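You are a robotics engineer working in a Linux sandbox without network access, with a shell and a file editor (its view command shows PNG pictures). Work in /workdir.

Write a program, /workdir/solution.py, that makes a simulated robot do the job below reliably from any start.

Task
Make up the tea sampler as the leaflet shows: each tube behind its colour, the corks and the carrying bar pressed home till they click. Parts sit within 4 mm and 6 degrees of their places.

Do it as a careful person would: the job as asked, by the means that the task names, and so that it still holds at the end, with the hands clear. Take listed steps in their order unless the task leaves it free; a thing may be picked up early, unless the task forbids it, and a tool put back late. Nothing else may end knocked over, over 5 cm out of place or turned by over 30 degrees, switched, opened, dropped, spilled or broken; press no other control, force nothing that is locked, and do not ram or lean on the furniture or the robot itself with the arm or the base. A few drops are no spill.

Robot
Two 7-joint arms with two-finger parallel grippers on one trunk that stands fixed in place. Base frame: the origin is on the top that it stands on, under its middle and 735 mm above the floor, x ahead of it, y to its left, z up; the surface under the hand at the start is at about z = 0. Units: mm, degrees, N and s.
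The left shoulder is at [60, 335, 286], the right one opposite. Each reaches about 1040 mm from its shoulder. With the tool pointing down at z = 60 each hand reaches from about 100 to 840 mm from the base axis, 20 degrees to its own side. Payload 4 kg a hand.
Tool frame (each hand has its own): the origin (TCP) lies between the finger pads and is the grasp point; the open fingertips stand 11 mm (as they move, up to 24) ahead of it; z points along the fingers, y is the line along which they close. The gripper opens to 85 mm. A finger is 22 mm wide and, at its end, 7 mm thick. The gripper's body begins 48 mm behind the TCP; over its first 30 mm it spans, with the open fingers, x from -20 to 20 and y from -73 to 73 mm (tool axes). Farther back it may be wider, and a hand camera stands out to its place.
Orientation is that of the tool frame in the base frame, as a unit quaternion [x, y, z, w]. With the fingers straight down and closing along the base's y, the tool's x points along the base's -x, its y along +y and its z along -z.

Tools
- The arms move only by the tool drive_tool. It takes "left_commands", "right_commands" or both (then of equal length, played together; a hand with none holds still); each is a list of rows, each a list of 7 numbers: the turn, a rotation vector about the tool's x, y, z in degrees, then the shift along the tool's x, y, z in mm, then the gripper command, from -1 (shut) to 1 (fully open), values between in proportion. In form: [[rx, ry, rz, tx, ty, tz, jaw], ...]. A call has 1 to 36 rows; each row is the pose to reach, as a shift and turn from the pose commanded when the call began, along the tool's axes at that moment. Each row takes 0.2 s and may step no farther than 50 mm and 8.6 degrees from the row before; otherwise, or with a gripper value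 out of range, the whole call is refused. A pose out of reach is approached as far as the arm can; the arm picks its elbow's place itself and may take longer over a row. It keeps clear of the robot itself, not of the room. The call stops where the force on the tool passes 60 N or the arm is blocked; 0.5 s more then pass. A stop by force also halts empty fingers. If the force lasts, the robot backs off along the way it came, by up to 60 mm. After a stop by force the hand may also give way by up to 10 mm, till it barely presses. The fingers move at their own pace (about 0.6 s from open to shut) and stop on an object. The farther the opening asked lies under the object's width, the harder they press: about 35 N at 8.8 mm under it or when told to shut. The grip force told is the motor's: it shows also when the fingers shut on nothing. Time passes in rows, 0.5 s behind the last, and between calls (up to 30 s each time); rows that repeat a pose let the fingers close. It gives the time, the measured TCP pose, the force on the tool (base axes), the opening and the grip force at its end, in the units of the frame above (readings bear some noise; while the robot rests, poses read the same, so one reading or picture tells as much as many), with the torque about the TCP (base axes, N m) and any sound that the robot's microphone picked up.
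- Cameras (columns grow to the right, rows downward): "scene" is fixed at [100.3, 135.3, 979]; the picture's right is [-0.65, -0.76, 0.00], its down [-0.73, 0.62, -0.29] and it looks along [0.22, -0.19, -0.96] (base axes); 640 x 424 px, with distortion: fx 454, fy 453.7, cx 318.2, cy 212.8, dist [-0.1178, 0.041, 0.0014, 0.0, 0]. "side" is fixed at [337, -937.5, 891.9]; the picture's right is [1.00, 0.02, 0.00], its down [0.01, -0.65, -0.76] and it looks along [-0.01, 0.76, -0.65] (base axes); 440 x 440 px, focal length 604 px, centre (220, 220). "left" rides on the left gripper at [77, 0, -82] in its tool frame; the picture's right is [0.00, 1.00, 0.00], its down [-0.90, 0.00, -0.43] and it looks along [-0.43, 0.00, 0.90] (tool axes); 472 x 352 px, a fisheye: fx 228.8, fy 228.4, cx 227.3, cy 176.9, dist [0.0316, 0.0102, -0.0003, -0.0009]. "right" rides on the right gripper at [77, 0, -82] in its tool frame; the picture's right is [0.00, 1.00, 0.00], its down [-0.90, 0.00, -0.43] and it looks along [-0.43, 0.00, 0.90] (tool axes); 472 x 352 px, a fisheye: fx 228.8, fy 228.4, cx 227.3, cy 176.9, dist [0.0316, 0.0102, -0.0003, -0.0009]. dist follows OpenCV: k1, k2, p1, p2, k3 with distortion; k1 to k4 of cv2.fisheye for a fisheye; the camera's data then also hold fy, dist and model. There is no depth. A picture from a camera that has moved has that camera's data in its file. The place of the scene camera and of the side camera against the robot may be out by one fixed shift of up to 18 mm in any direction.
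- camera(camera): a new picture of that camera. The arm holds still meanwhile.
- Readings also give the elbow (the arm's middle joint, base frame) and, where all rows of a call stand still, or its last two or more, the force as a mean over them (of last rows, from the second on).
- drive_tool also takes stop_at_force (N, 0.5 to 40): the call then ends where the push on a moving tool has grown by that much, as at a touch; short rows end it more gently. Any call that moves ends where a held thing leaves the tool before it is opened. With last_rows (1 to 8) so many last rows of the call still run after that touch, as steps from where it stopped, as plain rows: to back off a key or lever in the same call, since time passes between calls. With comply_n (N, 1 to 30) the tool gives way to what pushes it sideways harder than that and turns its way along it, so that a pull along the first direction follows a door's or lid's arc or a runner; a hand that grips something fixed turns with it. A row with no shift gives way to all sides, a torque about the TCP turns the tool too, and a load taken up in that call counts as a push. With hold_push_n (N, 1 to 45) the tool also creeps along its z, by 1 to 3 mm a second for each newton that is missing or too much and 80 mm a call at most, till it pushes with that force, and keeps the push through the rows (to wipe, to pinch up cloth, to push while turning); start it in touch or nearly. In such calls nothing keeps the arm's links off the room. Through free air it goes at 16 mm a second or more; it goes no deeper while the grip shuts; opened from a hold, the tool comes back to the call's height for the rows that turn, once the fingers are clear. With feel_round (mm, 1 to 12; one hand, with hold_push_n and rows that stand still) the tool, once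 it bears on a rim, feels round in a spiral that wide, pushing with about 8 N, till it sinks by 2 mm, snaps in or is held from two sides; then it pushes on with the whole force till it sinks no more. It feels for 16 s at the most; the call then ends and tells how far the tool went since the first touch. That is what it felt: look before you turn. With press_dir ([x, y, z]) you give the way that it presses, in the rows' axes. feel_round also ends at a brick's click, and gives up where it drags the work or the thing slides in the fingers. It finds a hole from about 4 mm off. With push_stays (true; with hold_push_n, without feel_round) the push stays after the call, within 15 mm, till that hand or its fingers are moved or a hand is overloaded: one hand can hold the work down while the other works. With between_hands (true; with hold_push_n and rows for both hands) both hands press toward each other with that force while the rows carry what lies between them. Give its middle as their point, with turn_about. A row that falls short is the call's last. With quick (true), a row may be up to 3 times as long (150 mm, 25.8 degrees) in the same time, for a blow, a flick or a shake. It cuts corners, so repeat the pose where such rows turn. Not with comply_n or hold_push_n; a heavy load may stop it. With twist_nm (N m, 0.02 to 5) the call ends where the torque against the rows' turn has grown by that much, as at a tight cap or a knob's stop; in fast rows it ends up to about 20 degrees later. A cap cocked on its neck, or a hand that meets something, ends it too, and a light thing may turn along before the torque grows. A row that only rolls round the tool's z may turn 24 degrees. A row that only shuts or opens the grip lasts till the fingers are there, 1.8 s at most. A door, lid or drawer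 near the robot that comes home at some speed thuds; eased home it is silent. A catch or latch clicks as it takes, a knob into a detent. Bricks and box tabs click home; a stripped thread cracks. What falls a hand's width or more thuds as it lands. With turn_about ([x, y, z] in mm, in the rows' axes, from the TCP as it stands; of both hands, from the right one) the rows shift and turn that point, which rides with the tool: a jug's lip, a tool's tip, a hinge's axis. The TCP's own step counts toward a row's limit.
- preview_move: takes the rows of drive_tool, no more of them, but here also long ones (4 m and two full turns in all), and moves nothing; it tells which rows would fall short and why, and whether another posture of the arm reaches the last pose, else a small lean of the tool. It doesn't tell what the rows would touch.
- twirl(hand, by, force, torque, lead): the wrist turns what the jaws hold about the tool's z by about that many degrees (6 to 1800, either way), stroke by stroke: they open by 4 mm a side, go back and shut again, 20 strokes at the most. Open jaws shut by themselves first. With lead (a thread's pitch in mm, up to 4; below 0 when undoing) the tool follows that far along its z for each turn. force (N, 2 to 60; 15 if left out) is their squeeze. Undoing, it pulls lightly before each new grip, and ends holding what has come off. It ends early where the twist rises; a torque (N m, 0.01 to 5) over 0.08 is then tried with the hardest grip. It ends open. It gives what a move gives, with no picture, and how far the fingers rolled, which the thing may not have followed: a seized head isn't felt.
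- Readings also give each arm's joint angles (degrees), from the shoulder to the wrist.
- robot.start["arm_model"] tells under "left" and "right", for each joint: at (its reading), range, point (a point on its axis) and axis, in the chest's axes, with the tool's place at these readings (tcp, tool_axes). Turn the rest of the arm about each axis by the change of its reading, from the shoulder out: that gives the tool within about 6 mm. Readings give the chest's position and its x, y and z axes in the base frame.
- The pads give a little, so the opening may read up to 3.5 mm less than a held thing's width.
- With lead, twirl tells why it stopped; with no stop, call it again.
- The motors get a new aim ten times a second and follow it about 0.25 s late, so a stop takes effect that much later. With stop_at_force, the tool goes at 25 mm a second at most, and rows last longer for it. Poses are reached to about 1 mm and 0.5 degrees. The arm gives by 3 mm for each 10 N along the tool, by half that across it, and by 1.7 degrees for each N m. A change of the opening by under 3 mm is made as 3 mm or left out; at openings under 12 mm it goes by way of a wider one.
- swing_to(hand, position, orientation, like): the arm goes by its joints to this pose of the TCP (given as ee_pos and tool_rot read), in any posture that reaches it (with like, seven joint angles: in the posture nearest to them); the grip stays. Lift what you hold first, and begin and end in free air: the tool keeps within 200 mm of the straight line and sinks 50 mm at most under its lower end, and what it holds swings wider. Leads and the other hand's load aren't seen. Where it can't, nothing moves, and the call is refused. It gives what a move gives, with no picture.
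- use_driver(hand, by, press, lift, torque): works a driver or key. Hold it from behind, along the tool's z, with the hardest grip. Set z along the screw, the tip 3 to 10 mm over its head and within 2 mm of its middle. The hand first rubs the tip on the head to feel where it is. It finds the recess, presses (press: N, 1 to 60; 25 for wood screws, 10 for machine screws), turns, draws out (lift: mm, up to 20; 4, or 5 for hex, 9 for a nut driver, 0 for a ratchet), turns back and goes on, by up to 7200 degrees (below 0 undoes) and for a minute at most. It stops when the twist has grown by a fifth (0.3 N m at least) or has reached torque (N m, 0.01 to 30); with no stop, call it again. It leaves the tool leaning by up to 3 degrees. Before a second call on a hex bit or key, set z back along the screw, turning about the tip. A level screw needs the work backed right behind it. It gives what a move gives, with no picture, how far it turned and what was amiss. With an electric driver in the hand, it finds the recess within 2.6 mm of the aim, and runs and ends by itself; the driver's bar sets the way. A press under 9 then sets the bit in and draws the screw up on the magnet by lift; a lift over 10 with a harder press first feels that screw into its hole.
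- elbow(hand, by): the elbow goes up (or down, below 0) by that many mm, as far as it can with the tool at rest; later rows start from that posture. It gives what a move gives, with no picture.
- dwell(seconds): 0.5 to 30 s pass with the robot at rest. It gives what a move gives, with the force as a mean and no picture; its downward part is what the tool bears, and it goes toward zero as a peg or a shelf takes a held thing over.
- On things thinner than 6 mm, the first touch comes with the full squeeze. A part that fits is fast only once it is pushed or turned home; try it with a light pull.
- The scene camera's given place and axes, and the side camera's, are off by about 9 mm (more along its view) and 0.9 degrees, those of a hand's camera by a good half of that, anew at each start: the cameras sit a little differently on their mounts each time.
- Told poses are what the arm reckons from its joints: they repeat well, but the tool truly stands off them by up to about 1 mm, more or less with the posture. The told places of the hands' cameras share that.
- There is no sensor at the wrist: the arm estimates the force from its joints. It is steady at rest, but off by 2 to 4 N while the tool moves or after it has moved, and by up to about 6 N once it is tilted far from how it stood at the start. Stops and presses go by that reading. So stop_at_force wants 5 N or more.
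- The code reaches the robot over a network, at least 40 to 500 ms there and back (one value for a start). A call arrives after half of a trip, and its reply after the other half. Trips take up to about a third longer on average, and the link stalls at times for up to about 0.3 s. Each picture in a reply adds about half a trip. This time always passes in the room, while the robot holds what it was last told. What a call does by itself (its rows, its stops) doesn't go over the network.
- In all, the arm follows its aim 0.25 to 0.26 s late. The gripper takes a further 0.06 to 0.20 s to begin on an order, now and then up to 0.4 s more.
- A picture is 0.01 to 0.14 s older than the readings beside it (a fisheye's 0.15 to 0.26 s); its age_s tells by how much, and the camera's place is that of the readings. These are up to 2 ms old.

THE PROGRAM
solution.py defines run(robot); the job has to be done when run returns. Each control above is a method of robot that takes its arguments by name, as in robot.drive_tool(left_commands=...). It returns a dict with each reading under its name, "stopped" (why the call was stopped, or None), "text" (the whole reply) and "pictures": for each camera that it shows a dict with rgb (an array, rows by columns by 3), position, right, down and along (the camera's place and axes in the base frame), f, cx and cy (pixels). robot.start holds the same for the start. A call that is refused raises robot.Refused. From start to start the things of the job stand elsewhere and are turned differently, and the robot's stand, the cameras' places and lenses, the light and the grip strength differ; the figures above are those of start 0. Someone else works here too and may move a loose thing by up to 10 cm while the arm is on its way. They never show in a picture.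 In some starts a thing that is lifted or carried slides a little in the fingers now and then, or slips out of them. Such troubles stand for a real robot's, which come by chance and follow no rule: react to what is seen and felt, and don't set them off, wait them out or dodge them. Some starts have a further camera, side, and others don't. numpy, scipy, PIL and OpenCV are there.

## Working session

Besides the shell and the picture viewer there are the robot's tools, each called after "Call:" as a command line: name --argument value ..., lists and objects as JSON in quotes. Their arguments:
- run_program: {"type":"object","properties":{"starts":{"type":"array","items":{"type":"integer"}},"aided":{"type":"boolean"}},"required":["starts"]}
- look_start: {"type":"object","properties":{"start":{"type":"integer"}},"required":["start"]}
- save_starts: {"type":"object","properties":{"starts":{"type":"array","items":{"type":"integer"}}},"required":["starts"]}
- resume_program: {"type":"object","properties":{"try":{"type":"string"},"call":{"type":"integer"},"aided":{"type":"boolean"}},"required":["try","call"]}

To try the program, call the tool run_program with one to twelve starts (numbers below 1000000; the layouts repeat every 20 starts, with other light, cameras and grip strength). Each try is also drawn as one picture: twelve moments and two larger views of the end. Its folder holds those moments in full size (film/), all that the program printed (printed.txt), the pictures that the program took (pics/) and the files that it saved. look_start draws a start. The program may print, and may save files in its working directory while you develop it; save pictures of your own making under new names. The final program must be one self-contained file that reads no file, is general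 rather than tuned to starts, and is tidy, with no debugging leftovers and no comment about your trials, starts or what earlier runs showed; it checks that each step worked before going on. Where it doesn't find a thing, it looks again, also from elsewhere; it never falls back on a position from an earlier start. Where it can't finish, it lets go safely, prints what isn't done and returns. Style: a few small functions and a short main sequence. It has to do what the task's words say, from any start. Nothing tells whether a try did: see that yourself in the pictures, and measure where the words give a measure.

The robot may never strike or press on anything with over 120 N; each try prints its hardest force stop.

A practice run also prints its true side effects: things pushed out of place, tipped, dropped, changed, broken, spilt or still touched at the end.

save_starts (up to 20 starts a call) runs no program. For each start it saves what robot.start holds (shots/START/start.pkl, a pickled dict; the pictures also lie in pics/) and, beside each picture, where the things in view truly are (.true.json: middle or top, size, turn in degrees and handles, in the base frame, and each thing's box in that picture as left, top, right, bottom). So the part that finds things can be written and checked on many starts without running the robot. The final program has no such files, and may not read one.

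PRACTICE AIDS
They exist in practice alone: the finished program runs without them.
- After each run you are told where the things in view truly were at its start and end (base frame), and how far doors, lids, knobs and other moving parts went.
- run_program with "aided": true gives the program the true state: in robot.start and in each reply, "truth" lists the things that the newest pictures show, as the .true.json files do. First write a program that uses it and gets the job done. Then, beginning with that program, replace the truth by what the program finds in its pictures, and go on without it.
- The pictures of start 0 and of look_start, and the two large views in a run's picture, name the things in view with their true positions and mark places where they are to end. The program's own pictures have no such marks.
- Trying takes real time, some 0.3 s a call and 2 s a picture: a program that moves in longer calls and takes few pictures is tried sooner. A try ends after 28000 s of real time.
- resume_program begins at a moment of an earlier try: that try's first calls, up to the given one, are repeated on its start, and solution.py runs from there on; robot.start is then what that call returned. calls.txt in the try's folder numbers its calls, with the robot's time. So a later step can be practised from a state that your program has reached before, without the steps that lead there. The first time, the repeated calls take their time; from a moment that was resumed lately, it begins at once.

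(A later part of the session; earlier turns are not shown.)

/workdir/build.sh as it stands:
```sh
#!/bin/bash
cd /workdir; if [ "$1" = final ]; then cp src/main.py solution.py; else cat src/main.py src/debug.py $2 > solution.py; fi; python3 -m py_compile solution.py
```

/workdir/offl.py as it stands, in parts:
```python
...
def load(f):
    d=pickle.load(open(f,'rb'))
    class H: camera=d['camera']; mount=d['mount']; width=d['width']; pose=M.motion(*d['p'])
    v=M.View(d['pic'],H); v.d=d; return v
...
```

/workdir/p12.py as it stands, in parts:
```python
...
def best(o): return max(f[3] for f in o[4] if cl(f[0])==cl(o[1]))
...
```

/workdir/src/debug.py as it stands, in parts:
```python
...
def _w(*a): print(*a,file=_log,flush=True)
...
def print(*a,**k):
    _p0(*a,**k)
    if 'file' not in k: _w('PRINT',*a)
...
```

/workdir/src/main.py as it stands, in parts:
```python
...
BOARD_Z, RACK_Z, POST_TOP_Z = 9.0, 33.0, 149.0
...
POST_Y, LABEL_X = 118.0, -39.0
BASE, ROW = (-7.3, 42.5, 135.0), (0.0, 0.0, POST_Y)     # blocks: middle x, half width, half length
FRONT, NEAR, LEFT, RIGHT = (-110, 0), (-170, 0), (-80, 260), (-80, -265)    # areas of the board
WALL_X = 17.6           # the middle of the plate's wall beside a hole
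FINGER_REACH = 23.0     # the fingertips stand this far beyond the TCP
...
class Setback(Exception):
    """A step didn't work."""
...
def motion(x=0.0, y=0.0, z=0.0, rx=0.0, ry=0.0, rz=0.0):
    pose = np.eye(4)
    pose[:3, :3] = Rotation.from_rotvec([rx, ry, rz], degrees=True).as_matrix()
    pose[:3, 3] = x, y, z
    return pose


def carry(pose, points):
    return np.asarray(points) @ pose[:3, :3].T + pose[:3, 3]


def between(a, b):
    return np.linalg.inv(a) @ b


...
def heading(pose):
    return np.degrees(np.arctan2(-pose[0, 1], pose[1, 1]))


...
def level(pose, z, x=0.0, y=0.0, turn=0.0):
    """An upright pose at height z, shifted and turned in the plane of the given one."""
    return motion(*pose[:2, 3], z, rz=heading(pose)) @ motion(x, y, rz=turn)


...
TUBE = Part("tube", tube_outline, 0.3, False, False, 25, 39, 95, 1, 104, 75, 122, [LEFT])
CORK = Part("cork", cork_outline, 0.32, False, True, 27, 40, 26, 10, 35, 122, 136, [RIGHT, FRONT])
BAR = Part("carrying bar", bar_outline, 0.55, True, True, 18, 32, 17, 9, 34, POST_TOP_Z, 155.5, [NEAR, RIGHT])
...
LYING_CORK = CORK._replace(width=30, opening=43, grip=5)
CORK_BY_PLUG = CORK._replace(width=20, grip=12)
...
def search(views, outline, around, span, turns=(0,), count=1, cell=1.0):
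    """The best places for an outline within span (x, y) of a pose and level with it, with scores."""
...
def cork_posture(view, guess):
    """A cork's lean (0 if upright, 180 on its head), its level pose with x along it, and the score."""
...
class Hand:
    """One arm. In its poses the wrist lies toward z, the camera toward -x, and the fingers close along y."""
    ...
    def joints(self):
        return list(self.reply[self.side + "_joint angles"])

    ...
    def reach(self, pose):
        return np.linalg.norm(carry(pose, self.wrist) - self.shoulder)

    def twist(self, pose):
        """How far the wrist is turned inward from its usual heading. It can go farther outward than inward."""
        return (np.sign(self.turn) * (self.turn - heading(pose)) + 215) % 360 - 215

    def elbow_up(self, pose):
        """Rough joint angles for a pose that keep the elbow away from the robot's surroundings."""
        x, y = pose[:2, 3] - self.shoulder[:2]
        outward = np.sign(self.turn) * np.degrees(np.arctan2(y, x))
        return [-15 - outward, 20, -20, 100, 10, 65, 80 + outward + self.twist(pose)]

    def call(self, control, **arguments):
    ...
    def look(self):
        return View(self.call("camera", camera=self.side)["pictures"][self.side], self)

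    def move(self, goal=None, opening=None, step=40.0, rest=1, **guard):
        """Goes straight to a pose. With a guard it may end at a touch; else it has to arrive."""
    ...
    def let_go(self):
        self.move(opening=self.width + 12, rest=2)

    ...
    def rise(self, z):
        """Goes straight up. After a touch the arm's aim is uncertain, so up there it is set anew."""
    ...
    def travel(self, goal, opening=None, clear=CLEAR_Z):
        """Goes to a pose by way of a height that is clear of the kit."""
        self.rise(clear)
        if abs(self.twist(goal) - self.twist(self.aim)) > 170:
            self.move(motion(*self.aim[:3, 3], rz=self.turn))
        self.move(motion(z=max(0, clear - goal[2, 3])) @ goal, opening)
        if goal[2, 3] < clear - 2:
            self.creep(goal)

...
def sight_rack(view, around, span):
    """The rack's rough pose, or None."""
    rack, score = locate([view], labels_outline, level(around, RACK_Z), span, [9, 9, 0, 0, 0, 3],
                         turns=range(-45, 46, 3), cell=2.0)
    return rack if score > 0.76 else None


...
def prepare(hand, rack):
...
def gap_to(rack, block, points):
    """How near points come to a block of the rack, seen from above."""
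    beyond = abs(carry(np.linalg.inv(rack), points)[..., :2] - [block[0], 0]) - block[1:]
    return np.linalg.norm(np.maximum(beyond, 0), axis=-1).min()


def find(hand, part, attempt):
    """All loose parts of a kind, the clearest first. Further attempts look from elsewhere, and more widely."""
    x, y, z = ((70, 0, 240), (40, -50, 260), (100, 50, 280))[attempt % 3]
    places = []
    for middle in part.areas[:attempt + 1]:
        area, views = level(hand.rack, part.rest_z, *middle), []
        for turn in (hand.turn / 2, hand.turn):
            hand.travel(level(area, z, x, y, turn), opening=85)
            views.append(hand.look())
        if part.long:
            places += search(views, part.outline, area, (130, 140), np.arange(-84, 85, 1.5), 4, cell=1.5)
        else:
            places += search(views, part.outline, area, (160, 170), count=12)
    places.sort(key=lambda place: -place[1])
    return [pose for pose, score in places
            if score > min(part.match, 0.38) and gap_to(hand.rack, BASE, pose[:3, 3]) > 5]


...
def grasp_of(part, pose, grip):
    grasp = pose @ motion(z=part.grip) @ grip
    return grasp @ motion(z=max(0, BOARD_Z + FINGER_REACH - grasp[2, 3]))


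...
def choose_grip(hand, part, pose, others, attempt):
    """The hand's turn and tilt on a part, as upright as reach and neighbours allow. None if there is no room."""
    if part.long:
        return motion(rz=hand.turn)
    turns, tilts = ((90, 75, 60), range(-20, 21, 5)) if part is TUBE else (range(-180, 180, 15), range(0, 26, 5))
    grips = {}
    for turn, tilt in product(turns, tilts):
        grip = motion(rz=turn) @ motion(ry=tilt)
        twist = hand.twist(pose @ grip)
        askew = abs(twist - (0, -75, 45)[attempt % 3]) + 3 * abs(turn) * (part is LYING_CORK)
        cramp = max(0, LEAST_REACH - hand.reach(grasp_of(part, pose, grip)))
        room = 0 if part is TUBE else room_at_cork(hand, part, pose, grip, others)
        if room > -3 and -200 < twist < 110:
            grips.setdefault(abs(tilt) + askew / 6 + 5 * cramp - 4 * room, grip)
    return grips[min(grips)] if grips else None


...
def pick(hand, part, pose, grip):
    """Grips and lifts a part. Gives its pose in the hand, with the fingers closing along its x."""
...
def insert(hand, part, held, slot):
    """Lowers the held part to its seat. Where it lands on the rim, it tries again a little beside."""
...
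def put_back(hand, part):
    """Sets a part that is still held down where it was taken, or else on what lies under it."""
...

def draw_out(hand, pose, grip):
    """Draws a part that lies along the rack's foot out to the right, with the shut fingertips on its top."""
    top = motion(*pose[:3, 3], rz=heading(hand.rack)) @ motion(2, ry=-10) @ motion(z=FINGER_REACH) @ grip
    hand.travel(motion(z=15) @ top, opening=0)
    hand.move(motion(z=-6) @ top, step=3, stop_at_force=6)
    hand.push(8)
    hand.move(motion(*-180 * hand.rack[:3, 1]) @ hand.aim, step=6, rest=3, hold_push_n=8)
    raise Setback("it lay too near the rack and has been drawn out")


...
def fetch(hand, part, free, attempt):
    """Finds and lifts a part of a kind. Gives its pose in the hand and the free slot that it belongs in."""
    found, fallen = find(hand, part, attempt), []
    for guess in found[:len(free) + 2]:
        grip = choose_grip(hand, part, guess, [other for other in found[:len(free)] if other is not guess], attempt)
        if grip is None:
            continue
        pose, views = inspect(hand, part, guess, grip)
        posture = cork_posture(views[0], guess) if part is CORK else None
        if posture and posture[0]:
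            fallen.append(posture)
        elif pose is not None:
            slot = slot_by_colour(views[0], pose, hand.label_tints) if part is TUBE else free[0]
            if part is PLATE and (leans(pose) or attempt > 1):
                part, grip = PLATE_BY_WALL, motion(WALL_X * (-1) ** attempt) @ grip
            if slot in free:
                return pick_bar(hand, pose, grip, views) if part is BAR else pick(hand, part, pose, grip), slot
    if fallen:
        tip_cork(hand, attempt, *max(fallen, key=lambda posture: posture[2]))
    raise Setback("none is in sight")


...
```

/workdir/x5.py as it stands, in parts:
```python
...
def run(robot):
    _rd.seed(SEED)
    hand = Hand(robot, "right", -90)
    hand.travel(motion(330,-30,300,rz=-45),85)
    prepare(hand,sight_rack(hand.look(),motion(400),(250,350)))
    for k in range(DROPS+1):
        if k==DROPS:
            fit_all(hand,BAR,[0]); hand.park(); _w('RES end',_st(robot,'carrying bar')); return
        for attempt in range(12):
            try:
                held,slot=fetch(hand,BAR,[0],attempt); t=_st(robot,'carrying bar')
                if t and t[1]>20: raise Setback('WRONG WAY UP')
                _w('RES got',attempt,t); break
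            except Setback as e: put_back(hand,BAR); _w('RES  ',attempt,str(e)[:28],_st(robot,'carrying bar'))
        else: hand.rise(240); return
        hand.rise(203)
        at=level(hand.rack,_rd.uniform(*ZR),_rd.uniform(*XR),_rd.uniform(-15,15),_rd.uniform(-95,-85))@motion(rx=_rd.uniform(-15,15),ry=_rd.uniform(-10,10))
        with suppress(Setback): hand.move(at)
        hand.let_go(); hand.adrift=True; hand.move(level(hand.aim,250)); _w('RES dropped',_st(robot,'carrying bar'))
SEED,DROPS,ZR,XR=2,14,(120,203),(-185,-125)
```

```bash
cd /workdir; python3 - <<'EOF'
p='src/main.py'; s=open(p).read()
def rep(a,b):
    global s
    assert s.count(a)==1,a
    s=s.replace(a,b)
rep('''FRONT, NEAR, LEFT, RIGHT = (-110, 0), (-170, 0), (-80, 260), (-80, -265)    # areas of the board
''','''MIDFIELD, BOARD = (-70.3, 130.0, 380.0), (-70.3, 155.0, 405.0)      # well within the board, and just round it
FRONT, NEAR, LEFT, RIGHT, CORNER = (-110, 0), (-170, 0), (-80, 260), (-80, -265), (-170, -230)     # its areas
''')
rep("122, 136, [RIGHT, FRONT])","122, 136, [RIGHT, FRONT, CORNER])")
rep('''def draw_out(hand, pose, grip):''','''def is_astray(hand, pose):
    """Whether a cork lies at or beyond the board's edge, or too near the arm's foot for the usual grips."""
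    return gap_to(hand.rack, MIDFIELD, pose[:3, 3]) > 0 or np.linalg.norm(pose[:2, 3] - hand.shoulder[:2]) < 175


def bring_back(hand, pose):
    """Puts a stray cork back on the board. The nearer the arm's foot it is, the more the hand leans away."""
    x, y = hand.shoulder[:2] - pose[:2, 3]
    toward, grip = np.degrees(np.arctan2(y, x)), motion(ry=-np.clip((280 - np.hypot(x, y)) / 5, 0, 40))
    hand.travel(motion(*pose[:2, 3], 130, rz=toward) @ grip, LYING_CORK.opening)
    view = hand.look()
    for _ in range(2):
        ground = 0 if gap_to(hand.rack, BOARD, pose[:3, 3]) else BOARD_Z
        lean, pose, score = cork_posture(view, level(pose, ground + CORK.depth))
    if score > 0.46:
        pose = motion(*pose[:3, 3], rz=toward)
        pick(hand, CORK_BY_PLUG if lean == 180 else LYING_CORK, pose, grip)
        hand.taken_at = level(hand.rack, CORK.rest_z, *RIGHT, hand.turn) @ between(pose, hand.taken_at)
        put_back(hand, CORK)
        raise Setback("it had strayed and has been brought back")


def draw_out(hand, pose, grip):''')
rep('''    found, fallen = find(hand, part, attempt), []
    for guess in found[:len(free) + 2]:
        grip = choose_grip(hand, part, guess, [other for other in found[:len(free)] if other is not guess], attempt)
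        if grip is None:
            continue
''','''    found, fallen, strays = find(hand, part, attempt), [], []
    for guess in found[:len(free) + 2]:
        if part is CORK and is_astray(hand, guess):
            strays.append(guess)
            continue
        grip = choose_grip(hand, part, guess, [other for other in found[:len(free)] if other is not guess], attempt)
        if grip is None:
            continue
''')
rep('''    if fallen:
        tip_cork''','''    if strays:
        bring_back(hand, strays[0])
    if fallen:
        tip_cork''')
open(p,'w').write(s)
EOF
cat > x7.py <<'EOF'


import random as _rd
def _st(robot,name):
    T=[t for t in robot.camera(camera='right')['truth']+robot.camera(camera='scene')['truth'] if t['name']==name and (t['centre'][2]<100 or t['tilt']>20)]
    return (T[0]['centre'],T[0]['tilt']) if T else None
def run(robot):
    _rd.seed(SEED)
    hand = Hand(robot, "right", -90)
    hand.travel(motion(330,-60,300,rz=-45),85)
    prepare(hand,sight_rack(hand.look(),motion(400),(250,350)))
    for k in range(DROPS):
        for attempt in range(14):
            try:
                held,slot=fetch(hand,CORK,[0],attempt); t=_st(robot,'cork')
                if t and t[1]>20: raise Setback('WRONG WAY UP')
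                _w('RES got',attempt,t); break
            except Setback as e: put_back(hand,CORK); _w('RES  ',attempt,str(e)[:28],_st(robot,'cork'))
        else: hand.rise(240); return
        hand.rise(203)
        while True:
            at=level(hand.rack,0,_rd.uniform(-320,-60),_rd.uniform(-430,-100))
            x,y=hand.shoulder[:2]-at[:2,3]
            if is_astray(hand,at) and np.hypot(x,y)>105 and at[0,3]>100: break
        tilt=np.clip((280-np.hypot(x,y))/5,0,40)
        if _rd.random()<0.7: tilt=max(tilt,_rd.uniform(30,45))
        at=motion(*at[:2,3],_rd.uniform(55,90),rz=np.degrees(np.arctan2(y,x)))@motion(ry=-tilt)
        with suppress(Setback): hand.travel(at,clear=203)
        hand.let_go(); hand.rise(240); _w('RES dropped',_st(robot,'cork'),'aimed',at[:3,3],'foot',np.hypot(x,y).round())
SEED,DROPS=1,8
EOF
./build.sh dev x7.py
```

```text
(no output)
```

Call:
resume_program --try "051_start190" --call 316 --aided true

```text
start 190: the program crashed; ended at 1414 s after 444 calls; force stops 0; side effects: none; picture: runs/053_start190/film.png
truly, at the start (base frame, mm): hole plate middle [311.0, -104.0, 21.0], turned -90.0 degrees; green tea tube middle [291.0, 96.0, 57.0], turned -90.0 degrees; yellow tea tube middle [291.0, 216.0, 57.0], turned -90.0 degrees; red tea tube middle [391.0, 126.0, 57.0], turned -90.0 degrees; blue tea tube middle [291.0, 156.0, 57.0], turned -90.0 degrees; white tea tube middle [391.0, 186.0, 57.0], turned -90.0 degrees; cork middle [301.0, -304.0, 22.0], turned -90.0 degrees; cork middle [301.0, -364.0, 22.0], turned -90.0 degrees; cork middle [301.0, -424.0, 22.0], turned -90.0 degrees; cork middle [381.0, -334.0, 22.0], turned -90.0 degrees; cork middle [381.0, -394.0, 22.0], turned -90.0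 degrees; carrying bar middle [241.0, -104.0, 26.0], turned -90.0 degrees; sampler leaflet middle [626.0, -223.0, 133.0], turned -91.0 degrees; sampler rack middle [413.0, -104.0, 79.0], turned -90.0 degrees; sampler work board middle [351.0, -104.0, 16.0], turned -90.0 degrees
truly, at the end (base frame, mm): hole plate middle [422.0, -104.0, 71.0], turned -90.0 degrees; green tea tube middle [422.0, -18.0, 75.0], turned -81.0 degrees; yellow tea tube middle [421.0, -61.0, 75.0], turned -90.0 degrees; red tea tube middle [422.0, -104.0, 75.0], turned -90.0 degrees; blue tea tube middle [422.0, -148.0, 75.0], turned -89.0 degrees; white tea tube middle [422.0, -190.0, 75.0], turned -90.0 degrees; cork middle [422.0, -190.0, 123.0], turned -90.0 degrees; cork middle [422.0, -104.0, 123.0], turned -90.0 degrees; cork middle [421.0, -61.0, 123.0], turned -60.0 degrees; cork middle [342.0, -367.0, 22.0], turned -92.0 degrees; cork middle [422.0, -148.0, 123.0], turned -12.0 degrees; carrying bar middle [259.0, -102.0, 26.0], turned -106.0 degrees; sampler work board middle [351.0, -104.0, 16.0], turned -90.0 degrees; sampler rack middle [414.0, -104.0, 79.0], turned -90.0 degrees
Traceback (most recent call last):
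  File "solution.py", line 361, in call
    return getattr(self.robot, control)(**arguments)
           ~~~~~~~~~~~~~~~~~~~~~~~~~~~~^^^^^^^^^^^^^
Refused: it found no way there; nothing moved

During handling of the above exception, another exception occurred:

Traceback (most recent call last):
  File "solution.py", line 947, in run
    else: hand.rise(240); return
          ~~~~~~~~~^^^^^
  File "solution.py", line 417, in rise
    self.swing(motion(z=max(0, z - self.aim[2, 3])) @ self.aim)
    ~~~~~~~~~~^^^^^^^^^^^^^^^^^^^^^^^^^^^^^^^^^^^^^^^^^^^^^^^^^
  File "solution.py", line 405, in swing
    self.reply = self.call("swing_to", hand=self.side, position=tool[:3, 3].tolist(),
                 ~~~~~~~~~^^^^^^^^^^^^^^^^^^^^^^^^^^^^^^^^^^^^^^^^^^^^^^^^^^^^^^^^^^^
  File "solution.py", line 872, in _call
    r=_c0(self,control,**a); s=self.side
  File "solution.py", line 363, in call
    raise Setback(f"{control} was refused: {refusal}")
<run_path>.Setback: swing_to was refused: it found no way there; nothing moved
```

```bash
cd /workdir; grep "RES" runs/053_start190/log.txt | cut -c1-200; grep -v "labels_outline\|PIC\|calibrate" runs/053_start190/log.txt | grep -n "bring_back\|cork_posture\|reach,\|blocked\|touch" | cut -c1-300 | head -70
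```

```text
RES   0 none is in sight ([139.0, -241.0, 13.0], 180)
RES   1 the right arm fell short ([139.0, -241.0, 13.0], 180)
RES   2 it had strayed and has been  ([341.0, -368.0, 22.0], 180)
RES   3 it lay the wrong way up and  ([341.0, -378.0, 22.0], 72)
RES   4 it slipped from the fingers ([343.0, -384.0, 22.0], 0)
RES got 5 ([342.0, -384.0, 52.0], 1)
RES dropped ([179.0, -389.0, 14.0], 94) aimed [ 136.4  -254.54   63.93] foot 109.0
RES   0 it had strayed and has been  ([340.0, -366.0, 22.0], 94)
RES   1 the right arm fell short ([340.0, -366.0, 22.0], 94)
RES   2 it lay the wrong way up and  ([341.0, -381.0, 22.0], 0)
RES got 3 ([341.0, -381.0, 53.0], 1)
RES dropped ([85.0, -457.0, 13.0], 180) aimed [ 125.24 -524.82   70.15] foot 200.0
RES   0 none is in sight ([85.0, -457.0, 13.0], 180)
RES   1 the fingers missed it ([85.0, -457.0, 13.0], 180)
RES   2 the right arm fell short ([85.0, -457.0, 13.0], 180)
RES   3 it had strayed and has been  ([342.0, -367.0, 22.0], 180)
RES   4 the fingers missed it ([342.0, -367.0, 22.0], 180)
RES   5 the right arm fell short ([342.0, -367.0, 22.0], 180)
RES   6 the right arm fell short ([342.0, -367.0, 22.0], 180)
RES   7 swing_to was refused: it fou ([342.0, -367.0, 22.0], 180)
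RES   8 swing_to was refused: it fou ([342.0, -367.0, 22.0], 180)
RES   9 the right arm fell short ([342.0, -367.0, 22.0], 180)
RES   10 the right arm fell short ([342.0, -367.0, 22.0], 180)
RES   11 swing_to was refused: it fou ([342.0, -367.0, 22.0], 180)
RES   12 swing_to was refused: it fou ([342.0, -367.0, 22.0], 180)
RES   13 swing_to was refused: it fou ([342.0, -367.0, 22.0], 180)
19:    cork_posture lean 94 [ 231.9  -218.02  179.87] score 0.52 TRUE cork d [92.9  22.98  9.  ] yaw -91.0 tilt 180
20:#35 616.2 r bring_back   [243.9, -235.9, 200.1] F [0.6, 0.6, -0.3] w 39.7 0.1 el [ 357 -473  547] j -23 52 -113 129 44 91 160 
21:#36 618.7 r bring_back   [207.7, -231.0, 199.6] F [1.0, -1.8, 0.2] w 42.9 0.1 el [ 478 -342  332] j 1 84 -139 129 36 117 175 ['right hand out of reach, approached as far as the arm can: row 9 (row 9: joint 6, 7 at its end (1 is at the shoulder); short by 4.0 mm and 9.0 degrees)']
23:#37 620.5 r find   [205.6, -231.2, 219.6] F [-0.1, 0.2, -1.3] w 42.9 0.1 el [ 476 -343  352] j 0 82 -140 126 34 118 175 ['right hand out of reach, approached as far as the arm can: row 2 (row 2: joint 6, 7 at its end (1 is at the shoulder); short by 21.0 mm and 0.0 degrees)']
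38:    cork_posture lean 71 [ 298.64 -198.82   89.87] score 0.49 TRUE carrying bar d [ 57.64 -94.82   1.  ] yaw -90.0 tilt 0
39:#54 662.3 r bring_back   [303.3, -190.3, 199.9] F [0.4, 0.8, -1.5] w 40.0 0.0 el [ 109 -343  704] j -7 7 -40 123 6 52 98 
40:#55 665.8 r bring_back   [147.3, -240.0, 200.0] F [1.6, -3.2, 0.0] w 43.2 0.1 el [ 147 -309  697] j 18 13 -34 127 5 73 -8 
41:#56 669.5 r bring_back  {'stop_at_force': 12} [147.4, -240.1, 129.8] F [1.1, -1.7, 1.9] w 42.9 0.1 el [ 218 -271  671] j 23 24 -31 133 11 57 -15 
42:    cork_posture lean 180 [ 138.69 -241.3    -0.13] score 0.80 TRUE cork d [-0.31 -0.3   0.  ] yaw -91.0 tilt 180
43:    cork_posture lean 180 [ 138.69 -241.3    -0.13] score 0.84 TRUE cork d [-0.31 -0.3   0.  ] yaw -91.0 tilt 180
52:#65 692.1 r put_back  {'stop_at_force': 8} [341.5, -369.8, 49.5] F [0.4, 0.3, 1.1] w 20.0 29.9 el [ 318 -299  617] j 8 38 -20 133 62 46 7 ['stopped in row 10 (right hand): touch']
70:    cork_posture lean 180 [ 341.   -369.17   -0.13] score 0.73 TRUE cork d [-0.   -1.17  0.  ] yaw -50.0 tilt 180
76:    cork_posture lean 180 [ 341.95 -368.07   -0.13] score 0.74 TRUE cork d [ 0.95 -0.07  0.  ] yaw -50.0 tilt 180
82:    cork_posture lean 71 [ 237.97 -207.38  179.87] score 0.45 TRUE carrying bar d [  -3.03 -103.38    1.  ] yaw -90.0 tilt 0
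96:#103 774.0 r tip_over  {'stop_at_force': 6} [341.1, -390.8, 34.8] F [-2.7, -0.4, 1.0] w 20.0 30.1 el [ 133 -733  381] j -79 78 -43 102 -2 64 135 ['stopped in row 10 (right hand): touch']
115:    cork_posture lean 71 [ 340.17 -377.82 -120.13] score 0.63 TRUE cork d [-0.83  0.18 -8.  ] yaw 7.0 tilt 72
121:    cork_posture lean 71 [ 340.43 -377.72 -120.13] score 0.59 TRUE cork d [-0.57  0.28 -8.  ] yaw 7.0 tilt 72
127:    cork_posture lean 180 [ 240.79 -222.49   -0.13] score 0.37 TRUE carrying bar d [  -0.21 -118.49    1.  ] yaw -90.0 tilt 0
157:    cork_posture lean 0 [ 342.16 -385.77   -0.13] score 0.66 TRUE cork d [-0.84 -1.77  0.  ] yaw 64.0 tilt 0
177:    cork_posture lean 71 [ 320.5  -214.57   89.87] score 0.31 TRUE white tea tube d [-101.5   -24.57  -87.  ] yaw -90.0 tilt 0
178:#175 919.8 r bring_back   [326.3, -220.3, 199.7] F [0.4, -0.8, -2.9] w 40.3 0.1 el [ 112 -344  703] j -8 8 -34 122 6 52 61 
179:#176 923.9 r bring_back   [188.9, -386.7, 199.9] F [1.5, -0.1, -0.8] w 43.2 0.1 el [ 125 -368  700] j -26 10 -3 126 1 72 0 
180:#177 927.6 r bring_back  {'stop_at_force': 12} [189.1, -386.2, 130.2] F [0.7, -1.4, 0.5] w 43.2 0.1 el [ 188 -402  680] j -27 20 -5 132 2 56 -2 
181:    cork_posture lean 94 [ 177.6  -389.59 -120.13] score 0.67 TRUE cork d [-1.4  -0.59 -7.  ] yaw 157.0 tilt 94
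182:    cork_posture lean 94 [ 177.4  -388.84 -120.13] score 0.64 TRUE cork d [-1.6   0.16 -7.  ] yaw 157.0 tilt 94
191:#186 952.3 r put_back  {'stop_at_force': 8} [341.3, -369.3, 40.9] F [-1.1, 0.6, 2.2] w 26.1 29.5 el [ 321 -306  615] j 6 39 -20 133 64 43 6 ['stopped in row 10 (right hand): touch']
206:    cork_posture lean 94 [ 338.55 -367.17   -0.13] score 0.70 TRUE cork d [-1.45 -1.17 -6.  ] yaw -82.0 tilt 94
212:    cork_posture lean 94 [307.08  11.16 -75.13] score 0.34 TRUE carrying bar d [ 66.08 115.16   1.  ] yaw -90.0 tilt 0
218:    cork_posture lean 94 [ 231.9  -216.02  179.87] score 0.49 TRUE carrying bar d [  -9.1  -112.02    1.  ] yaw -90.0 tilt 0
221:#210 1003.3 r tip_over   [244.4, -234.4, 199.8] F [-1.6, -0.1, -0.2] w 40.3 0.0 el [  70 -332  707] j 21 1 -14 128 6 58 -175 ['right hand out of reach, approached as far as the arm can: row 7 (row 7: joint 7 at its end (1 is at the shoulder); short by 0.0 mm and 5.0 degrees)']
240:    cork_posture lean 94 [ 339.75 -366.97   -0.13] score 0.57 TRUE cork d [-0.25 -0.97 -6.  ] yaw -82.0 tilt 94
246:    cork_posture lean 71 [ 238.51 -210.23  179.87] score 0.42 TRUE carrying bar d [  -2.49 -106.23    1.  ] yaw -90.0 tilt 0
252:    cork_posture lean 94 [ 339.9  -366.87   -0.13] score 0.62 TRUE cork d [-0.1  -0.87 -6.  ] yaw -82.0 tilt 94
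266:#249 1092.1 r tip_over  {'stop_at_force': 6} [340.7, -391.0, 30.5] F [-1.4, -1.4, 1.1] w 26.4 29.8 el [ 120 -739  363] j -81 80 -46 101 3 64 130 ['stopped in row 13 (right hand): touch']
285:    cork_posture lean 0 [ 340.61 -382.67   -0.13] score 0.61 TRUE cork d [-0.39 -1.67  0.  ] yaw 119.0 tilt 0
306:    cork_posture lean 71 [ 312.31 -214.1    89.87] score 0.36 TRUE carrying bar d [  71.31 -110.1     1.  ] yaw -90.0 tilt 0
321:    cork_posture lean 94 [ 232.44 -219.32  179.87] score 0.50 TRUE carrying bar d [  -8.56 -115.32    1.  ] yaw -90.0 tilt 0
332:#307 1215.0 r find   [231.6, -219.4, 200.2] F [-0.7, 0.2, -0.6] w 43.5 0.1 el [ 461 -296  412] j 7 73 -132 133 41 117 175 ["right hand out of reach, approached as far as the arm can: row 7 (row 7: the arm would meet the robot's body; short by 0.0 mm and 5.0 degrees)"]
333:#308 1216.4 r find   [232.4, -219.8, 199.8] F [-0.1, -0.1, -1.2] w 84.7 0.0 el [ 461 -297  411] j 7 73 -132 133 41 117 175 ["right hand out of reach, approached as far as the arm can: row 1 (row 1: the arm would meet the robot's body; short by 35.0 mm and 6.0 degrees)"]
335:#309 1217.9 r find   [229.6, -219.5, 209.5] F [1.7, -1.3, -1.1] w 84.7 0.0 el [ 458 -297  420] j 7 72 -133 132 40 118 176 ['right hand out of reach, approached as far as the arm can: row 1 (row 1: joint 6, 7 at its end (1 is at the shoulder); short by 11.0 mm and 0.0 degrees)']
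350:    cork_posture lean 71 [ 220.2  -215.04 -165.13] score 0.39 TRUE carrying bar d [  24.2  -109.04   -2.  ] yaw -75.0 tilt 24
356:    cork_posture lean 71 [ 216.58 -205.38 -165.13] score 0.42 TRUE carrying bar d [ 20.58 -99.38  -2.  ] yaw -75.0 tilt 24
357:#330 1269.8 r bring_back   [232.0, -192.9, 200.5] F [-1.8, 0.3, -0.8] w 39.7 0.0 el [  60 -344  706] j 65 -2 32 131 -4 54 134 
358:#331 1272.9 r bring_back   [232.0, -192.4, 199.7] F [-0.3, 0.0, -1.5] w 39.7 0.2 el [  50 -359  706] j 60 -4 21 133 2 51 49 
359:#332 1278.2 r bring_back   [105.6, -438.2, 200.0] F [0.0, -0.1, 0.3] w 42.9 0.0 el [ 228 -370  670] j -10 23 75 130 -10 77 28 
360:#333 1281.8 r bring_back  {'stop_at_force': 12} [106.1, -438.3, 129.8] F [1.7, 0.8, 1.1] w 42.9 0.1 el [ 283 -428  629] j -22 34 64 135 -20 64 38 
361:    cork_posture lean 180 [  83.99 -457.32   -0.13] score 0.68 TRUE cork d [-1.01 -0.32  0.  ] yaw 110.0 tilt 180
362:    cork_posture lean 180 [  84.54 -456.78   -0.13] score 0.84 TRUE cork d [-0.46  0.22  0.  ] yaw 110.0 tilt 180
371:#342 1307.5 r put_back  {'stop_at_force': 8} [341.9, -369.3, 48.9] F [0.3, 0.4, 0.4] w 20.0 29.7 el [ 251 -123  599] j 48 42 33 133 25 25 45 ['stopped in row 10 (right hand): touch']
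389:    cork_posture lean 180 [ 340.9  -367.87   -0.13] score 0.73 TRUE cork d [-1.1  -0.87  0.  ] yaw -92.0 tilt 180
395:    cork_posture lean 180 [ 340.95 -367.52   -0.13] score 0.78 TRUE cork d [-1.05 -0.52  0.  ] yaw -92.0 tilt 180
401:    cork_posture lean 0 [ 219.11 -214.29   -0.13] score 0.40 TRUE carrying bar d [  23.11 -108.29   -2.  ] yaw -75.0 tilt 24
408:#374 1371.9 r find   [224.2, -227.0, 199.5] F [-0.5, -0.7, -1.0] w 40.3 0.0 el [  62 -335  707] j 40 -0 3 130 4 59 -176 ['right hand out of reach, approached as far as the arm can: row 5 (row 5: joint 7 at its end (1 is at the shoulder); short by 1.0 mm and 7.0 degrees)']
412:#377 1378.8 r find   [145.4, 3.0, 256.2] F [0.0, -0.9, -1.3] w 85.3 0.1 el [-110  -91  588] j 128 43 100 105 -42 94 -176 ["right hand out of reach, approached as far as the arm can: row 9 (row 9: the arm would meet the robot's body; short by 0.0 mm and 3.0 degrees)"]
413:#378 1383.4 r find   [298.3, 272.1, 209.4] F [0.8, 0.6, -0.1] w 85.3 0.1 el [143  63 411] j 80 72 100 29 -93 118 -175 ['right hand out of reach, approached as far as the arm can: row 9 (row 9: joint 6, 7 at its end (1 is at the shoulder); short by 30.0 mm and 3.0 degrees)']
415:#379 1384.9 r find   [297.5, 271.1, 219.5] F [1.8, -0.2, -1.9] w 85.3 0.1 el [143  61 418] j 80 71 100 28 -93 118 -175 ['right hand out of reach, approached as far as the arm can: row 1 (row 1: joint 6, 7 at its end (1 is at the shoulder); short by 21.0 mm and 0.0 degrees)']
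417:#381 1386.6 r find   [296.8, 269.5, 229.1] F [0.6, 0.9, -1.0] w 85.3 0.0 el [145  57 429] j 80 69 96 27 -89 118 -176 ['right hand out of reach, approached as far as the arm can: row 1 (row 1: joint 6, 7 at its end (1 is at the shoulder); short by 11.0 mm and 0.0 degrees)']
421:#385 1390.8 r find   [297.1, 265.7, 239.4] F [0.9, 1.4, -0.9] w 85.3 0.1 el [139  55 436] j 80 68 96 29 -88 118 -176 ['right hand out of reach, approached as far as the arm can: row 1 (row 1: joint 6, 7 at its end (1 is at the shoulder); short by 1.0 mm and 6.0 degrees)']
422:#386 1391.8 r find   [297.9, 267.6, 238.4] F [0.6, 0.6, -0.1] w 85.3 0.0 el [138  56 436] j 80 68 96 30 -88 117 -175 ['right hand out of reach, approached as far as the arm can: row 1 (row 1: joint 6, 7 at its end (1 is at the shoulder); short by 36.0 mm and 2.0 degrees)']
425:#388 1411.1 r find   [301.4, 243.9, 241.1] F [-0.4, 0.6, -1.2] w 85.3 0.0 el [261 -53 531] j 55 55 -35 38 22 96 156 ['right hand out of reach, approached as far as the arm can: row 1 (row 1: the arm would meet the other arm; short by 14.0 mm and 2.0 degrees)']
```

```bash
cd /workdir; python3 - <<'EOF'
p='src/main.py'; s=open(p).read()
def rep(a,b):
    global s
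    assert s.count(a)==1,a
    s=s.replace(a,b)
rep('''    def twist(self, pose):
        """How far the wrist is turned inward from its usual heading. It can go farther outward than inward."""
        return (np.sign(self.turn) * (self.turn - heading(pose)) + 215) % 360 - 215

    def elbow_up(self, pose):
        """Rough joint angles for a pose that keep the elbow away from the robot's surroundings."""
        x, y = pose[:2, 3] - self.shoulder[:2]
        outward = np.sign(self.turn) * np.degrees(np.arctan2(y, x))
        return [-15 - outward, 20, -20, 100, 10, 65, 80 + outward + self.twist(pose)]
''','''    def outward(self, pose):
        x, y = (carry(pose, self.wrist) - self.shoulder)[:2]
        return np.sign(self.turn) * np.degrees(np.arctan2(y, x))

    def roll(self, pose):
        """Roughly the last joint's angle at a pose. It can't pass 180 degrees."""
        return (80 + self.outward(pose) + np.sign(self.turn) * (self.turn - heading(pose)) + 180) % 360 - 180

    def twist(self, pose):
        """How far the hand is turned inward from its usual heading, by the way that the last joint can go."""
        return self.roll(pose) - 80 - self.outward(pose)

    def elbow_up(self, pose):
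        """Rough joint angles for a pose that keep the elbow away from the robot's surroundings."""
        return [-15 - self.outward(pose), 20, -20, 100, 10, 65, self.roll(pose)]
''')
rep('''        if abs(self.twist(goal) - self.twist(self.aim)) > 170:
            self.move(motion(*self.aim[:3, 3], rz=self.turn))
        self.move(motion(z=max(0, clear - goal[2, 3])) @ goal, opening)
''','''        above = motion(z=max(0, clear - goal[2, 3])) @ goal
        twist = self.twist(goal) - self.twist(self.aim)
        if abs(twist) > 170:
            self.move(motion(*(self.aim + above)[:3, 3] / 2, rz=heading(self.aim) - np.sign(self.turn) * twist / 2))
        self.move(above, opening)
''')
rep('''        twist = hand.twist(pose @ grip)
        askew = abs(twist - (0, -75, 45)[attempt % 3]) + 3 * abs(turn) * (part is LYING_CORK)
''','''        askew = abs(hand.twist(pose @ grip) - (0, -75, 45)[attempt % 3]) + 3 * abs(turn) * (part is LYING_CORK)
''')
rep("if room > -3 and -200 < twist < 110:","if room > -3 and abs(hand.roll(pose @ grip)) < 150:")
rep('''    return [pose for pose, score in places
            if score > min(part.match, 0.38) and gap_to(hand.rack, BASE, pose[:3, 3]) > 5]
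''','''    blocks = (BASE, BAR_REST) if part is CORK else (BASE,)
    return [pose for pose, score in places
            if score > min(part.match, 0.38) and all(gap_to(hand.rack, block, pose[:3, 3]) > 5 for block in blocks)]
''')
rep('''BASE, ROW = (-7.3, 42.5, 135.0), (0.0, 0.0, POST_Y)     # blocks: middle x, half width, half length
''','''BASE, ROW = (-7.3, 42.5, 135.0), (0.0, 0.0, POST_Y)     # blocks: middle x, half width, half length
BAR_REST = (-180.3, 9.0, 130.0)
''')
open(p,'w').write(s)
EOF
cat g1.py; ls g*.py
```

```text
import pickle,glob,json,numpy as np,importlib.util,sys
def mod(p):
    spec=importlib.util.spec_from_file_location('m',p); M=importlib.util.module_from_spec(spec); spec.loader.exec_module(M); return M
A=mod('src/main.py'); 
class R: pass
for st in range(20):
    r=R(); r.start=pickle.load(open(f'shots/{st}/start.pkl','rb'))
    T={}
    for f in glob.glob(f'shots/{st}/pics/*.true.json'):
        d=json.load(open(f)); d=d if isinstance(d,list) else d.get('things',d)
        for t in d: T[(t['name'],tuple(t['centre']))]=t
    corks=[t['centre'] for t in T.values() if t['name']=='cork']
    b=[t['centre'] for t in T.values() if 'board' in t['name']][0]
    h=A.Hand(r,'right',-90); h.rack=A.motion(b[0]+70.3,b[1],33)
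    P=[A.motion(c[0],c[1],35) for c in corks]
    out=[]
    for p in P:
        g=A.choose_grip(h,A.CORK,p,[q for q in P if q is not p],0)
        out.append((np.round(p[:2,3]-h.rack[:2,3]).astype(int).tolist(),round(A.heading(g)),round(np.degrees(np.arcsin(-g[2,0]))),round(A.room_at_cork(h,A.CORK,p,g,[q for q in P if q is not p]),1),round(h.reach(A.grasp_of(A.CORK,p,g)))))
    print(st,sorted(out))
g1.py
g2.py
g3.py
gripmap.py
```

```bash
cd /workdir; cat > g4.py <<'EOF'
import pickle,glob,json,numpy as np,importlib.util,sys
def mod(p):
    spec=importlib.util.spec_from_file_location('m',p); M=importlib.util.module_from_spec(spec); spec.loader.exec_module(M); return M
A=mod('src/main.py'); B=mod('src/main_v7.py')
class R: pass
r=R(); r.start=pickle.load(open('shots/0/start.pkl','rb'))
for b in ((351,-4),(351,46),(351,-54),(351,-104),(301,46),(301,-4),(301,-54),(301,-104),(401,96)):
  for att in range(3):
    line=[]
    for side,turn,name,spots,z in (('right',-90,'CORK',[(-50,-200),(-50,-260),(-50,-320),(30,-230),(30,-290)],35),('left',90,'TUBE',[(-60,200),(-60,260),(-60,320),(40,230),(40,290)],104)):
        for k,s in enumerate(spots):
            res=[]
            for M in (B,A):
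                h=M.Hand(r,side,turn); h.rack=M.motion(b[0]+70.3,b[1],33)
                P=[M.motion(b[0]+x,b[1]+y,z) for x,y in spots]; part=getattr(M,name)
                g=M.choose_grip(h,part,P[k],[q for q in P if q is not P[k]],att)
                res.append(None if g is None else (round(M.heading(g)),round(np.degrees(np.arcsin(-g[2,0]))),round(h.reach(M.grasp_of(part,P[k],g)))))
            ro=round(h.roll(P[k]@g)) if g is not None else None
            if res[0]!=res[1] or (ro and abs(ro)>140): line.append((name,s,*res,ro))
            if name=='CORK' and A.is_astray(h,P[k]) and att==0: line.append(('ASTRAY',s))
    if line: print(b,att,line)
EOF
python3 g4.py
```

```text
(351, -104) 2 [('CORK', (-50, -320), (-45, 0, 269), (-45, 0, 269), 145)]
(301, -4) 1 [('CORK', (-50, -260), (75, 10, 250), (75, 10, 250), -146)]
(301, -54) 1 [('CORK', (-50, -200), (75, 10, 255), (75, 10, 255), -148)]
(301, -54) 2 [('CORK', (-50, -320), (-45, 10, 253), (-45, 10, 253), 143)]
(301, -104) 0 [('CORK', (-50, -260), (-45, 10, 250), (-45, 10, 250), 141)]
(301, -104) 1 [('CORK', (-50, -260), (-45, 10, 250), (-45, 10, 250), 141)]
(301, -104) 2 [('CORK', (-50, -260), (-45, 10, 250), (-45, 10, 250), 141), ('CORK', (-50, -320), (-30, 5, 250), (-60, 10, 267), 142)]
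```

```bash
cd /workdir; python3 - <<'EOF'
import glob,re,collections
mx=collections.defaultdict(list)
for f in sorted(glob.glob('runs/04[45]_*/log.txt')+glob.glob('runs/050_*/log.txt')):
    st=int(re.search(r'start(\d+)',f).group(1)); best={}
    for l in open(f):
        m=re.match(r'#\d+ [\d.]+ (\w) (\w+) .*? j ((?:-?\d+ ){7})',l)
        if m:
            j=list(map(int,m.group(3).split())); k=(m.group(1),m.group(2))
            if abs(j[6])>abs(best.get(k,[0]*7)[6]): best[k]=j
    for k,j in best.items(): mx[k].append((j[6],st%20,j[2]))
for k,v in sorted(mx.items()):
    v.sort(key=lambda a:-abs(a[0])); print(k,v[:6])
EOF
python3 - <<'EOF'
import pickle,numpy as np,sys
sys.path.insert(0,'/workdir/src'); import main as M
class R: pass
for s in range(20):
    r=R(); r.start=pickle.load(open(f'/workdir/shots/{s}/start.pkl','rb'))
    print(s,[(np.round(h.pose[:3,3]).tolist(),round(M.heading(h.pose)),round(h.roll(h.pose)),h.joints[6]) for h in (M.Hand(r,'left',90),M.Hand(r,'right',-90))])
EOF
```

```text
('l', 'calibrate') [(157, 5, -55), (156, 1, -55), (156, 5, -55), (153, 4, -53), (152, 3, -54), (152, 7, -54)]
('l', 'enter') [(125, 9, -123), (97, 8, -4), (87, 11, -24), (87, 11, -25), (86, 9, -25), (86, 8, -27)]
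('l', 'find') [(129, 5, -10), (129, 1, -11), (129, 5, -11), (128, 8, -28), (128, 9, -28), (128, 8, -28)]
('l', 'find_rack') [(143, 13, -13), (143, 10, -13), (142, 16, -25), (142, 19, -24), (141, 4, -34), (141, 12, -32)]
('l', 'insert') [(129, 9, -126), (98, 8, -5), (88, 11, -23), (88, 11, -24), (85, 9, -24), (84, 8, -25)]
('l', 'inspect') [(150, 8, 23), (147, 9, -1), (147, 9, -1), (146, 8, -3), (142, 11, -9), (142, 11, -10)]
('l', 'is_in_place') [(117, 9, -119), (94, 8, -5), (87, 8, -26), (86, 9, -27), (86, 11, -25), (86, 11, -26)]
('l', 'let_go') [(129, 9, -126), (98, 8, -5), (88, 11, -23), (88, 11, -24), (85, 9, -24), (84, 8, -25)]
('l', 'line_up') [(145, 8, -1), (144, 9, 0), (144, 9, 1), (140, 8, 20), (139, 11, -2), (139, 11, -3)]
('l', 'park') [(101, 8, 1), (100, 9, -17), (100, 8, -1), (100, 9, -36), (99, 5, -5), (98, 5, -4)]
('l', 'pick') [(162, 8, 22), (152, 9, 0), (152, 9, 0), (151, 8, -2), (149, 11, -4), (149, 11, -5)]
('l', 'run') [(159, 5, -35), (157, 9, -36), (155, 8, -33), (155, 9, -55), (154, 5, -54), (151, 8, -38)]
('r', 'calibrate') [(175, 6, -23), (174, 17, -26), (160, 3, -42), (160, 12, -43), (160, 12, -43), (160, 15, -40)]
('r', 'enter') [(64, 16, -30), (64, 16, -29), (-63, 10, 104), (61, 19, -20), (57, 10, -29), (54, 6, 2)]
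('r', 'find') [(140, 6, -18), (136, 10, -24), (135, 10, -25), (135, 16, -24), (134, 16, -29), (133, 13, -12)]
('r', 'find_rack') [(141, 3, -32), (141, 11, -33), (141, 12, -33), (141, 2, -34), (141, 5, -34), (140, 2, -42)]
('r', 'insert') [(62, 16, -28), (62, 16, -27), (60, 19, -19), (-58, 10, 95), (54, 10, -27), (54, 17, 2)]
('r', 'inspect') [(169, 11, -18), (158, 8, -22), (150, 5, 23), (150, 11, -17), (146, 9, -10), (145, 9, -12)]
('r', 'is_in_place') [(68, 16, -23), (68, 16, -23), (-65, 10, 107), (62, 10, -22), (61, 19, -21), (54, 6, -23)]
('r', 'let_go') [(62, 16, -27), (62, 16, -27), (59, 19, -19), (-58, 10, 95), (54, 10, -27), (54, 17, 2)]
('r', 'line_up') [(168, 11, -27), (158, 8, -25), (150, 11, -23), (142, 8, -19), (142, 9, -7), (142, 13, -15)]
('r', 'park') [(108, 10, 0), (107, 10, -2), (107, 16, -2), (107, 16, -4), (100, 6, -2), (100, 14, -2)]
('r', 'pick') [(158, 11, -15), (156, 5, 20), (150, 9, -11), (148, 8, -18), (148, 9, -10), (146, 11, -18)]
('r', 'press') [(62, 16, -27), (60, 19, -19), (55, 10, -25), (53, 10, -27), (52, 2, 7), (52, 3, 7)]
('r', 'run') [(176, 16, -69), (176, 19, -58), (176, 16, -76), (175, 10, -76), (175, 14, -56), (175, 17, -62)]
0 [([439.0, 136.0, 284.0], 0, 142, 136.9), ([411.0, -206.0, 349.0], 0, 150, 139.1)]
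1 [([423.0, 178.0, 349.0], 0, 147, 150.5), ([426.0, -173.0, 335.0], 0, 146, 143.8)]
2 [([364.0, 93.0, 359.0], 0, 131, 138.3), ([415.0, -197.0, 351.0], 0, 149, 137.7)]
3 [([446.0, 110.0, 301.0], 0, 140, 137.9), ([494.0, -226.0, 259.0], 0, 156, 142.8)]
4 [([360.0, 109.0, 351.0], 0, 133, 139.4), ([460.0, -290.0, 277.0], 0, 164, 133.7)]
5 [([410.0, 208.0, 278.0], 0, 150, 153.3), ([483.0, -248.0, 327.0], 0, 158, 144.1)]
6 [([536.0, 89.0, 261.0], 0, 143, 141.4), ([415.0, -350.0, 338.0], 0, 174, 139.6)]
7 [([427.0, 172.0, 291.0], 0, 146, 145.6), ([459.0, -291.0, 356.0], 0, 164, 145.8)]
8 [([422.0, 182.0, 319.0], 0, 147, 151.6), ([436.0, -146.0, 271.0], 0, 143, 141.9)]
9 [([478.0, 258.0, 335.0], 0, 160, 151.1), ([438.0, -142.0, 322.0], 0, 143, 140.7)]
10 [([459.0, 29.0, 365.0], 0, 132, 139.9), ([388.0, -381.0, 341.0], 0, 179, 143.3)]
11 [([435.0, 150.0, 308.0], 0, 144, 147.8), ([467.0, -278.0, 349.0], 0, 162, 139.1)]
12 [([430.0, 164.0, 353.0], 0, 145, 146.0), ([400.0, -227.0, 357.0], 0, 153, 143.2)]
13 [([434.0, 153.0, 277.0], 0, 144, 141.8), ([448.0, -307.0, 255.0], 0, 166, 131.5)]
14 [([368.0, 81.0, 338.0], 0, 130, 137.6), ([461.0, -291.0, 289.0], 0, 164, 135.1)]
15 [([447.0, 107.0, 324.0], 0, 139, 141.7), ([478.0, -258.0, 310.0], 0, 160, 139.9)]
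16 [([458.0, 43.0, 364.0], 0, 134, 139.6), ([418.0, -347.0, 298.0], 0, 173, 136.0)]
17 [([540.0, 59.0, 311.0], 0, 140, 142.1), ([493.0, -438.0, 287.0], 0, -177, -143.7)]
18 [([441.0, 129.0, 306.0], 0, 142, 143.0), ([466.0, -280.0, 359.0], 0, 162, 146.2)]
19 [([541.0, 46.0, 281.0], 0, 139, 138.5), ([373.0, -269.0, 315.0], 0, 159, 128.8)]
```

```bash
cd /workdir; python3 - <<'EOF'
p='src/main.py'; s=open(p).read()
def rep(a,b):
    global s
    assert s.count(a)==1,a
    s=s.replace(a,b)
rep('''        """Roughly the last joint's angle at a pose. It can't pass 180 degrees."""
        return (80 + self.outward(pose) + np.sign(self.turn) * (self.turn - heading(pose)) + 180) % 360 - 180
''','''        """Roughly the last joint's angle at a pose. For a little beyond its end, the elbow makes up."""
        return (80 + self.outward(pose) + np.sign(self.turn) * (self.turn - heading(pose)) + 160) % 360 - 160
''')
open(p,'w').write(s)
EOF
python3 g4.py | wc -l; sed -i 's/else: hand.rise(240); return/else: return/' x7.py; sed -i 's/SEED,DROPS=1,8/SEED,DROPS=1,9/' x7.py; ./build.sh dev x7.py
```

```text
7
```

Call:
resume_program --try "051_start190" --call 316 --aided true

```text
start 190: the program ran to its end; ended at 1717 s after 652 calls; force stops 0; side effects: none; picture: runs/054_start190/film.png
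truly, at the start (base frame, mm): hole plate middle [311.0, -104.0, 21.0], turned -90.0 degrees; green tea tube middle [291.0, 96.0, 57.0], turned -90.0 degrees; yellow tea tube middle [291.0, 216.0, 57.0], turned -90.0 degrees; red tea tube middle [391.0, 126.0, 57.0], turned -90.0 degrees; blue tea tube middle [291.0, 156.0, 57.0], turned -90.0 degrees; white tea tube middle [391.0, 186.0, 57.0], turned -90.0 degrees; cork middle [301.0, -304.0, 22.0], turned -90.0 degrees; cork middle [301.0, -364.0, 22.0], turned -90.0 degrees; cork middle [301.0, -424.0, 22.0], turned -90.0 degrees; cork middle [381.0, -334.0, 22.0], turned -90.0 degrees; cork middle [381.0, -394.0, 22.0], turned -90.0 degrees; carrying bar middle [241.0, -104.0, 26.0], turned -90.0 degrees; sampler leaflet middle [626.0, -223.0, 133.0], turned -91.0 degrees; sampler rack middle [413.0, -104.0, 79.0], turned -90.0 degrees; sampler work board middle [351.0, -104.0, 16.0], turned -90.0 degrees
truly, at the end (base frame, mm): hole plate middle [422.0, -104.0, 71.0], turned -90.0 degrees; green tea tube middle [422.0, -18.0, 75.0], turned -81.0 degrees; yellow tea tube middle [421.0, -61.0, 75.0], turned -90.0 degrees; red tea tube middle [422.0, -104.0, 75.0], turned -90.0 degrees; blue tea tube middle [422.0, -148.0, 75.0], turned -89.0 degrees; white tea tube middle [422.0, -190.0, 75.0], turned -90.0 degrees; cork middle [422.0, -190.0, 123.0], turned -90.0 degrees; cork middle [422.0, -104.0, 123.0], turned -90.0 degrees; cork middle [421.0, -61.0, 123.0], turned -60.0 degrees; cork middle [133.0, -320.0, 13.0], turned -23.0 degrees; cork middle [422.0, -148.0, 123.0], turned -12.0 degrees; carrying bar middle [241.0, -104.0, 26.0], turned -90.0 degrees; sampler work board middle [351.0, -104.0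, 16.0], turned -90.0 degrees; sampler rack middle [414.0, -104.0, 79.0], turned -90.0 degrees
```

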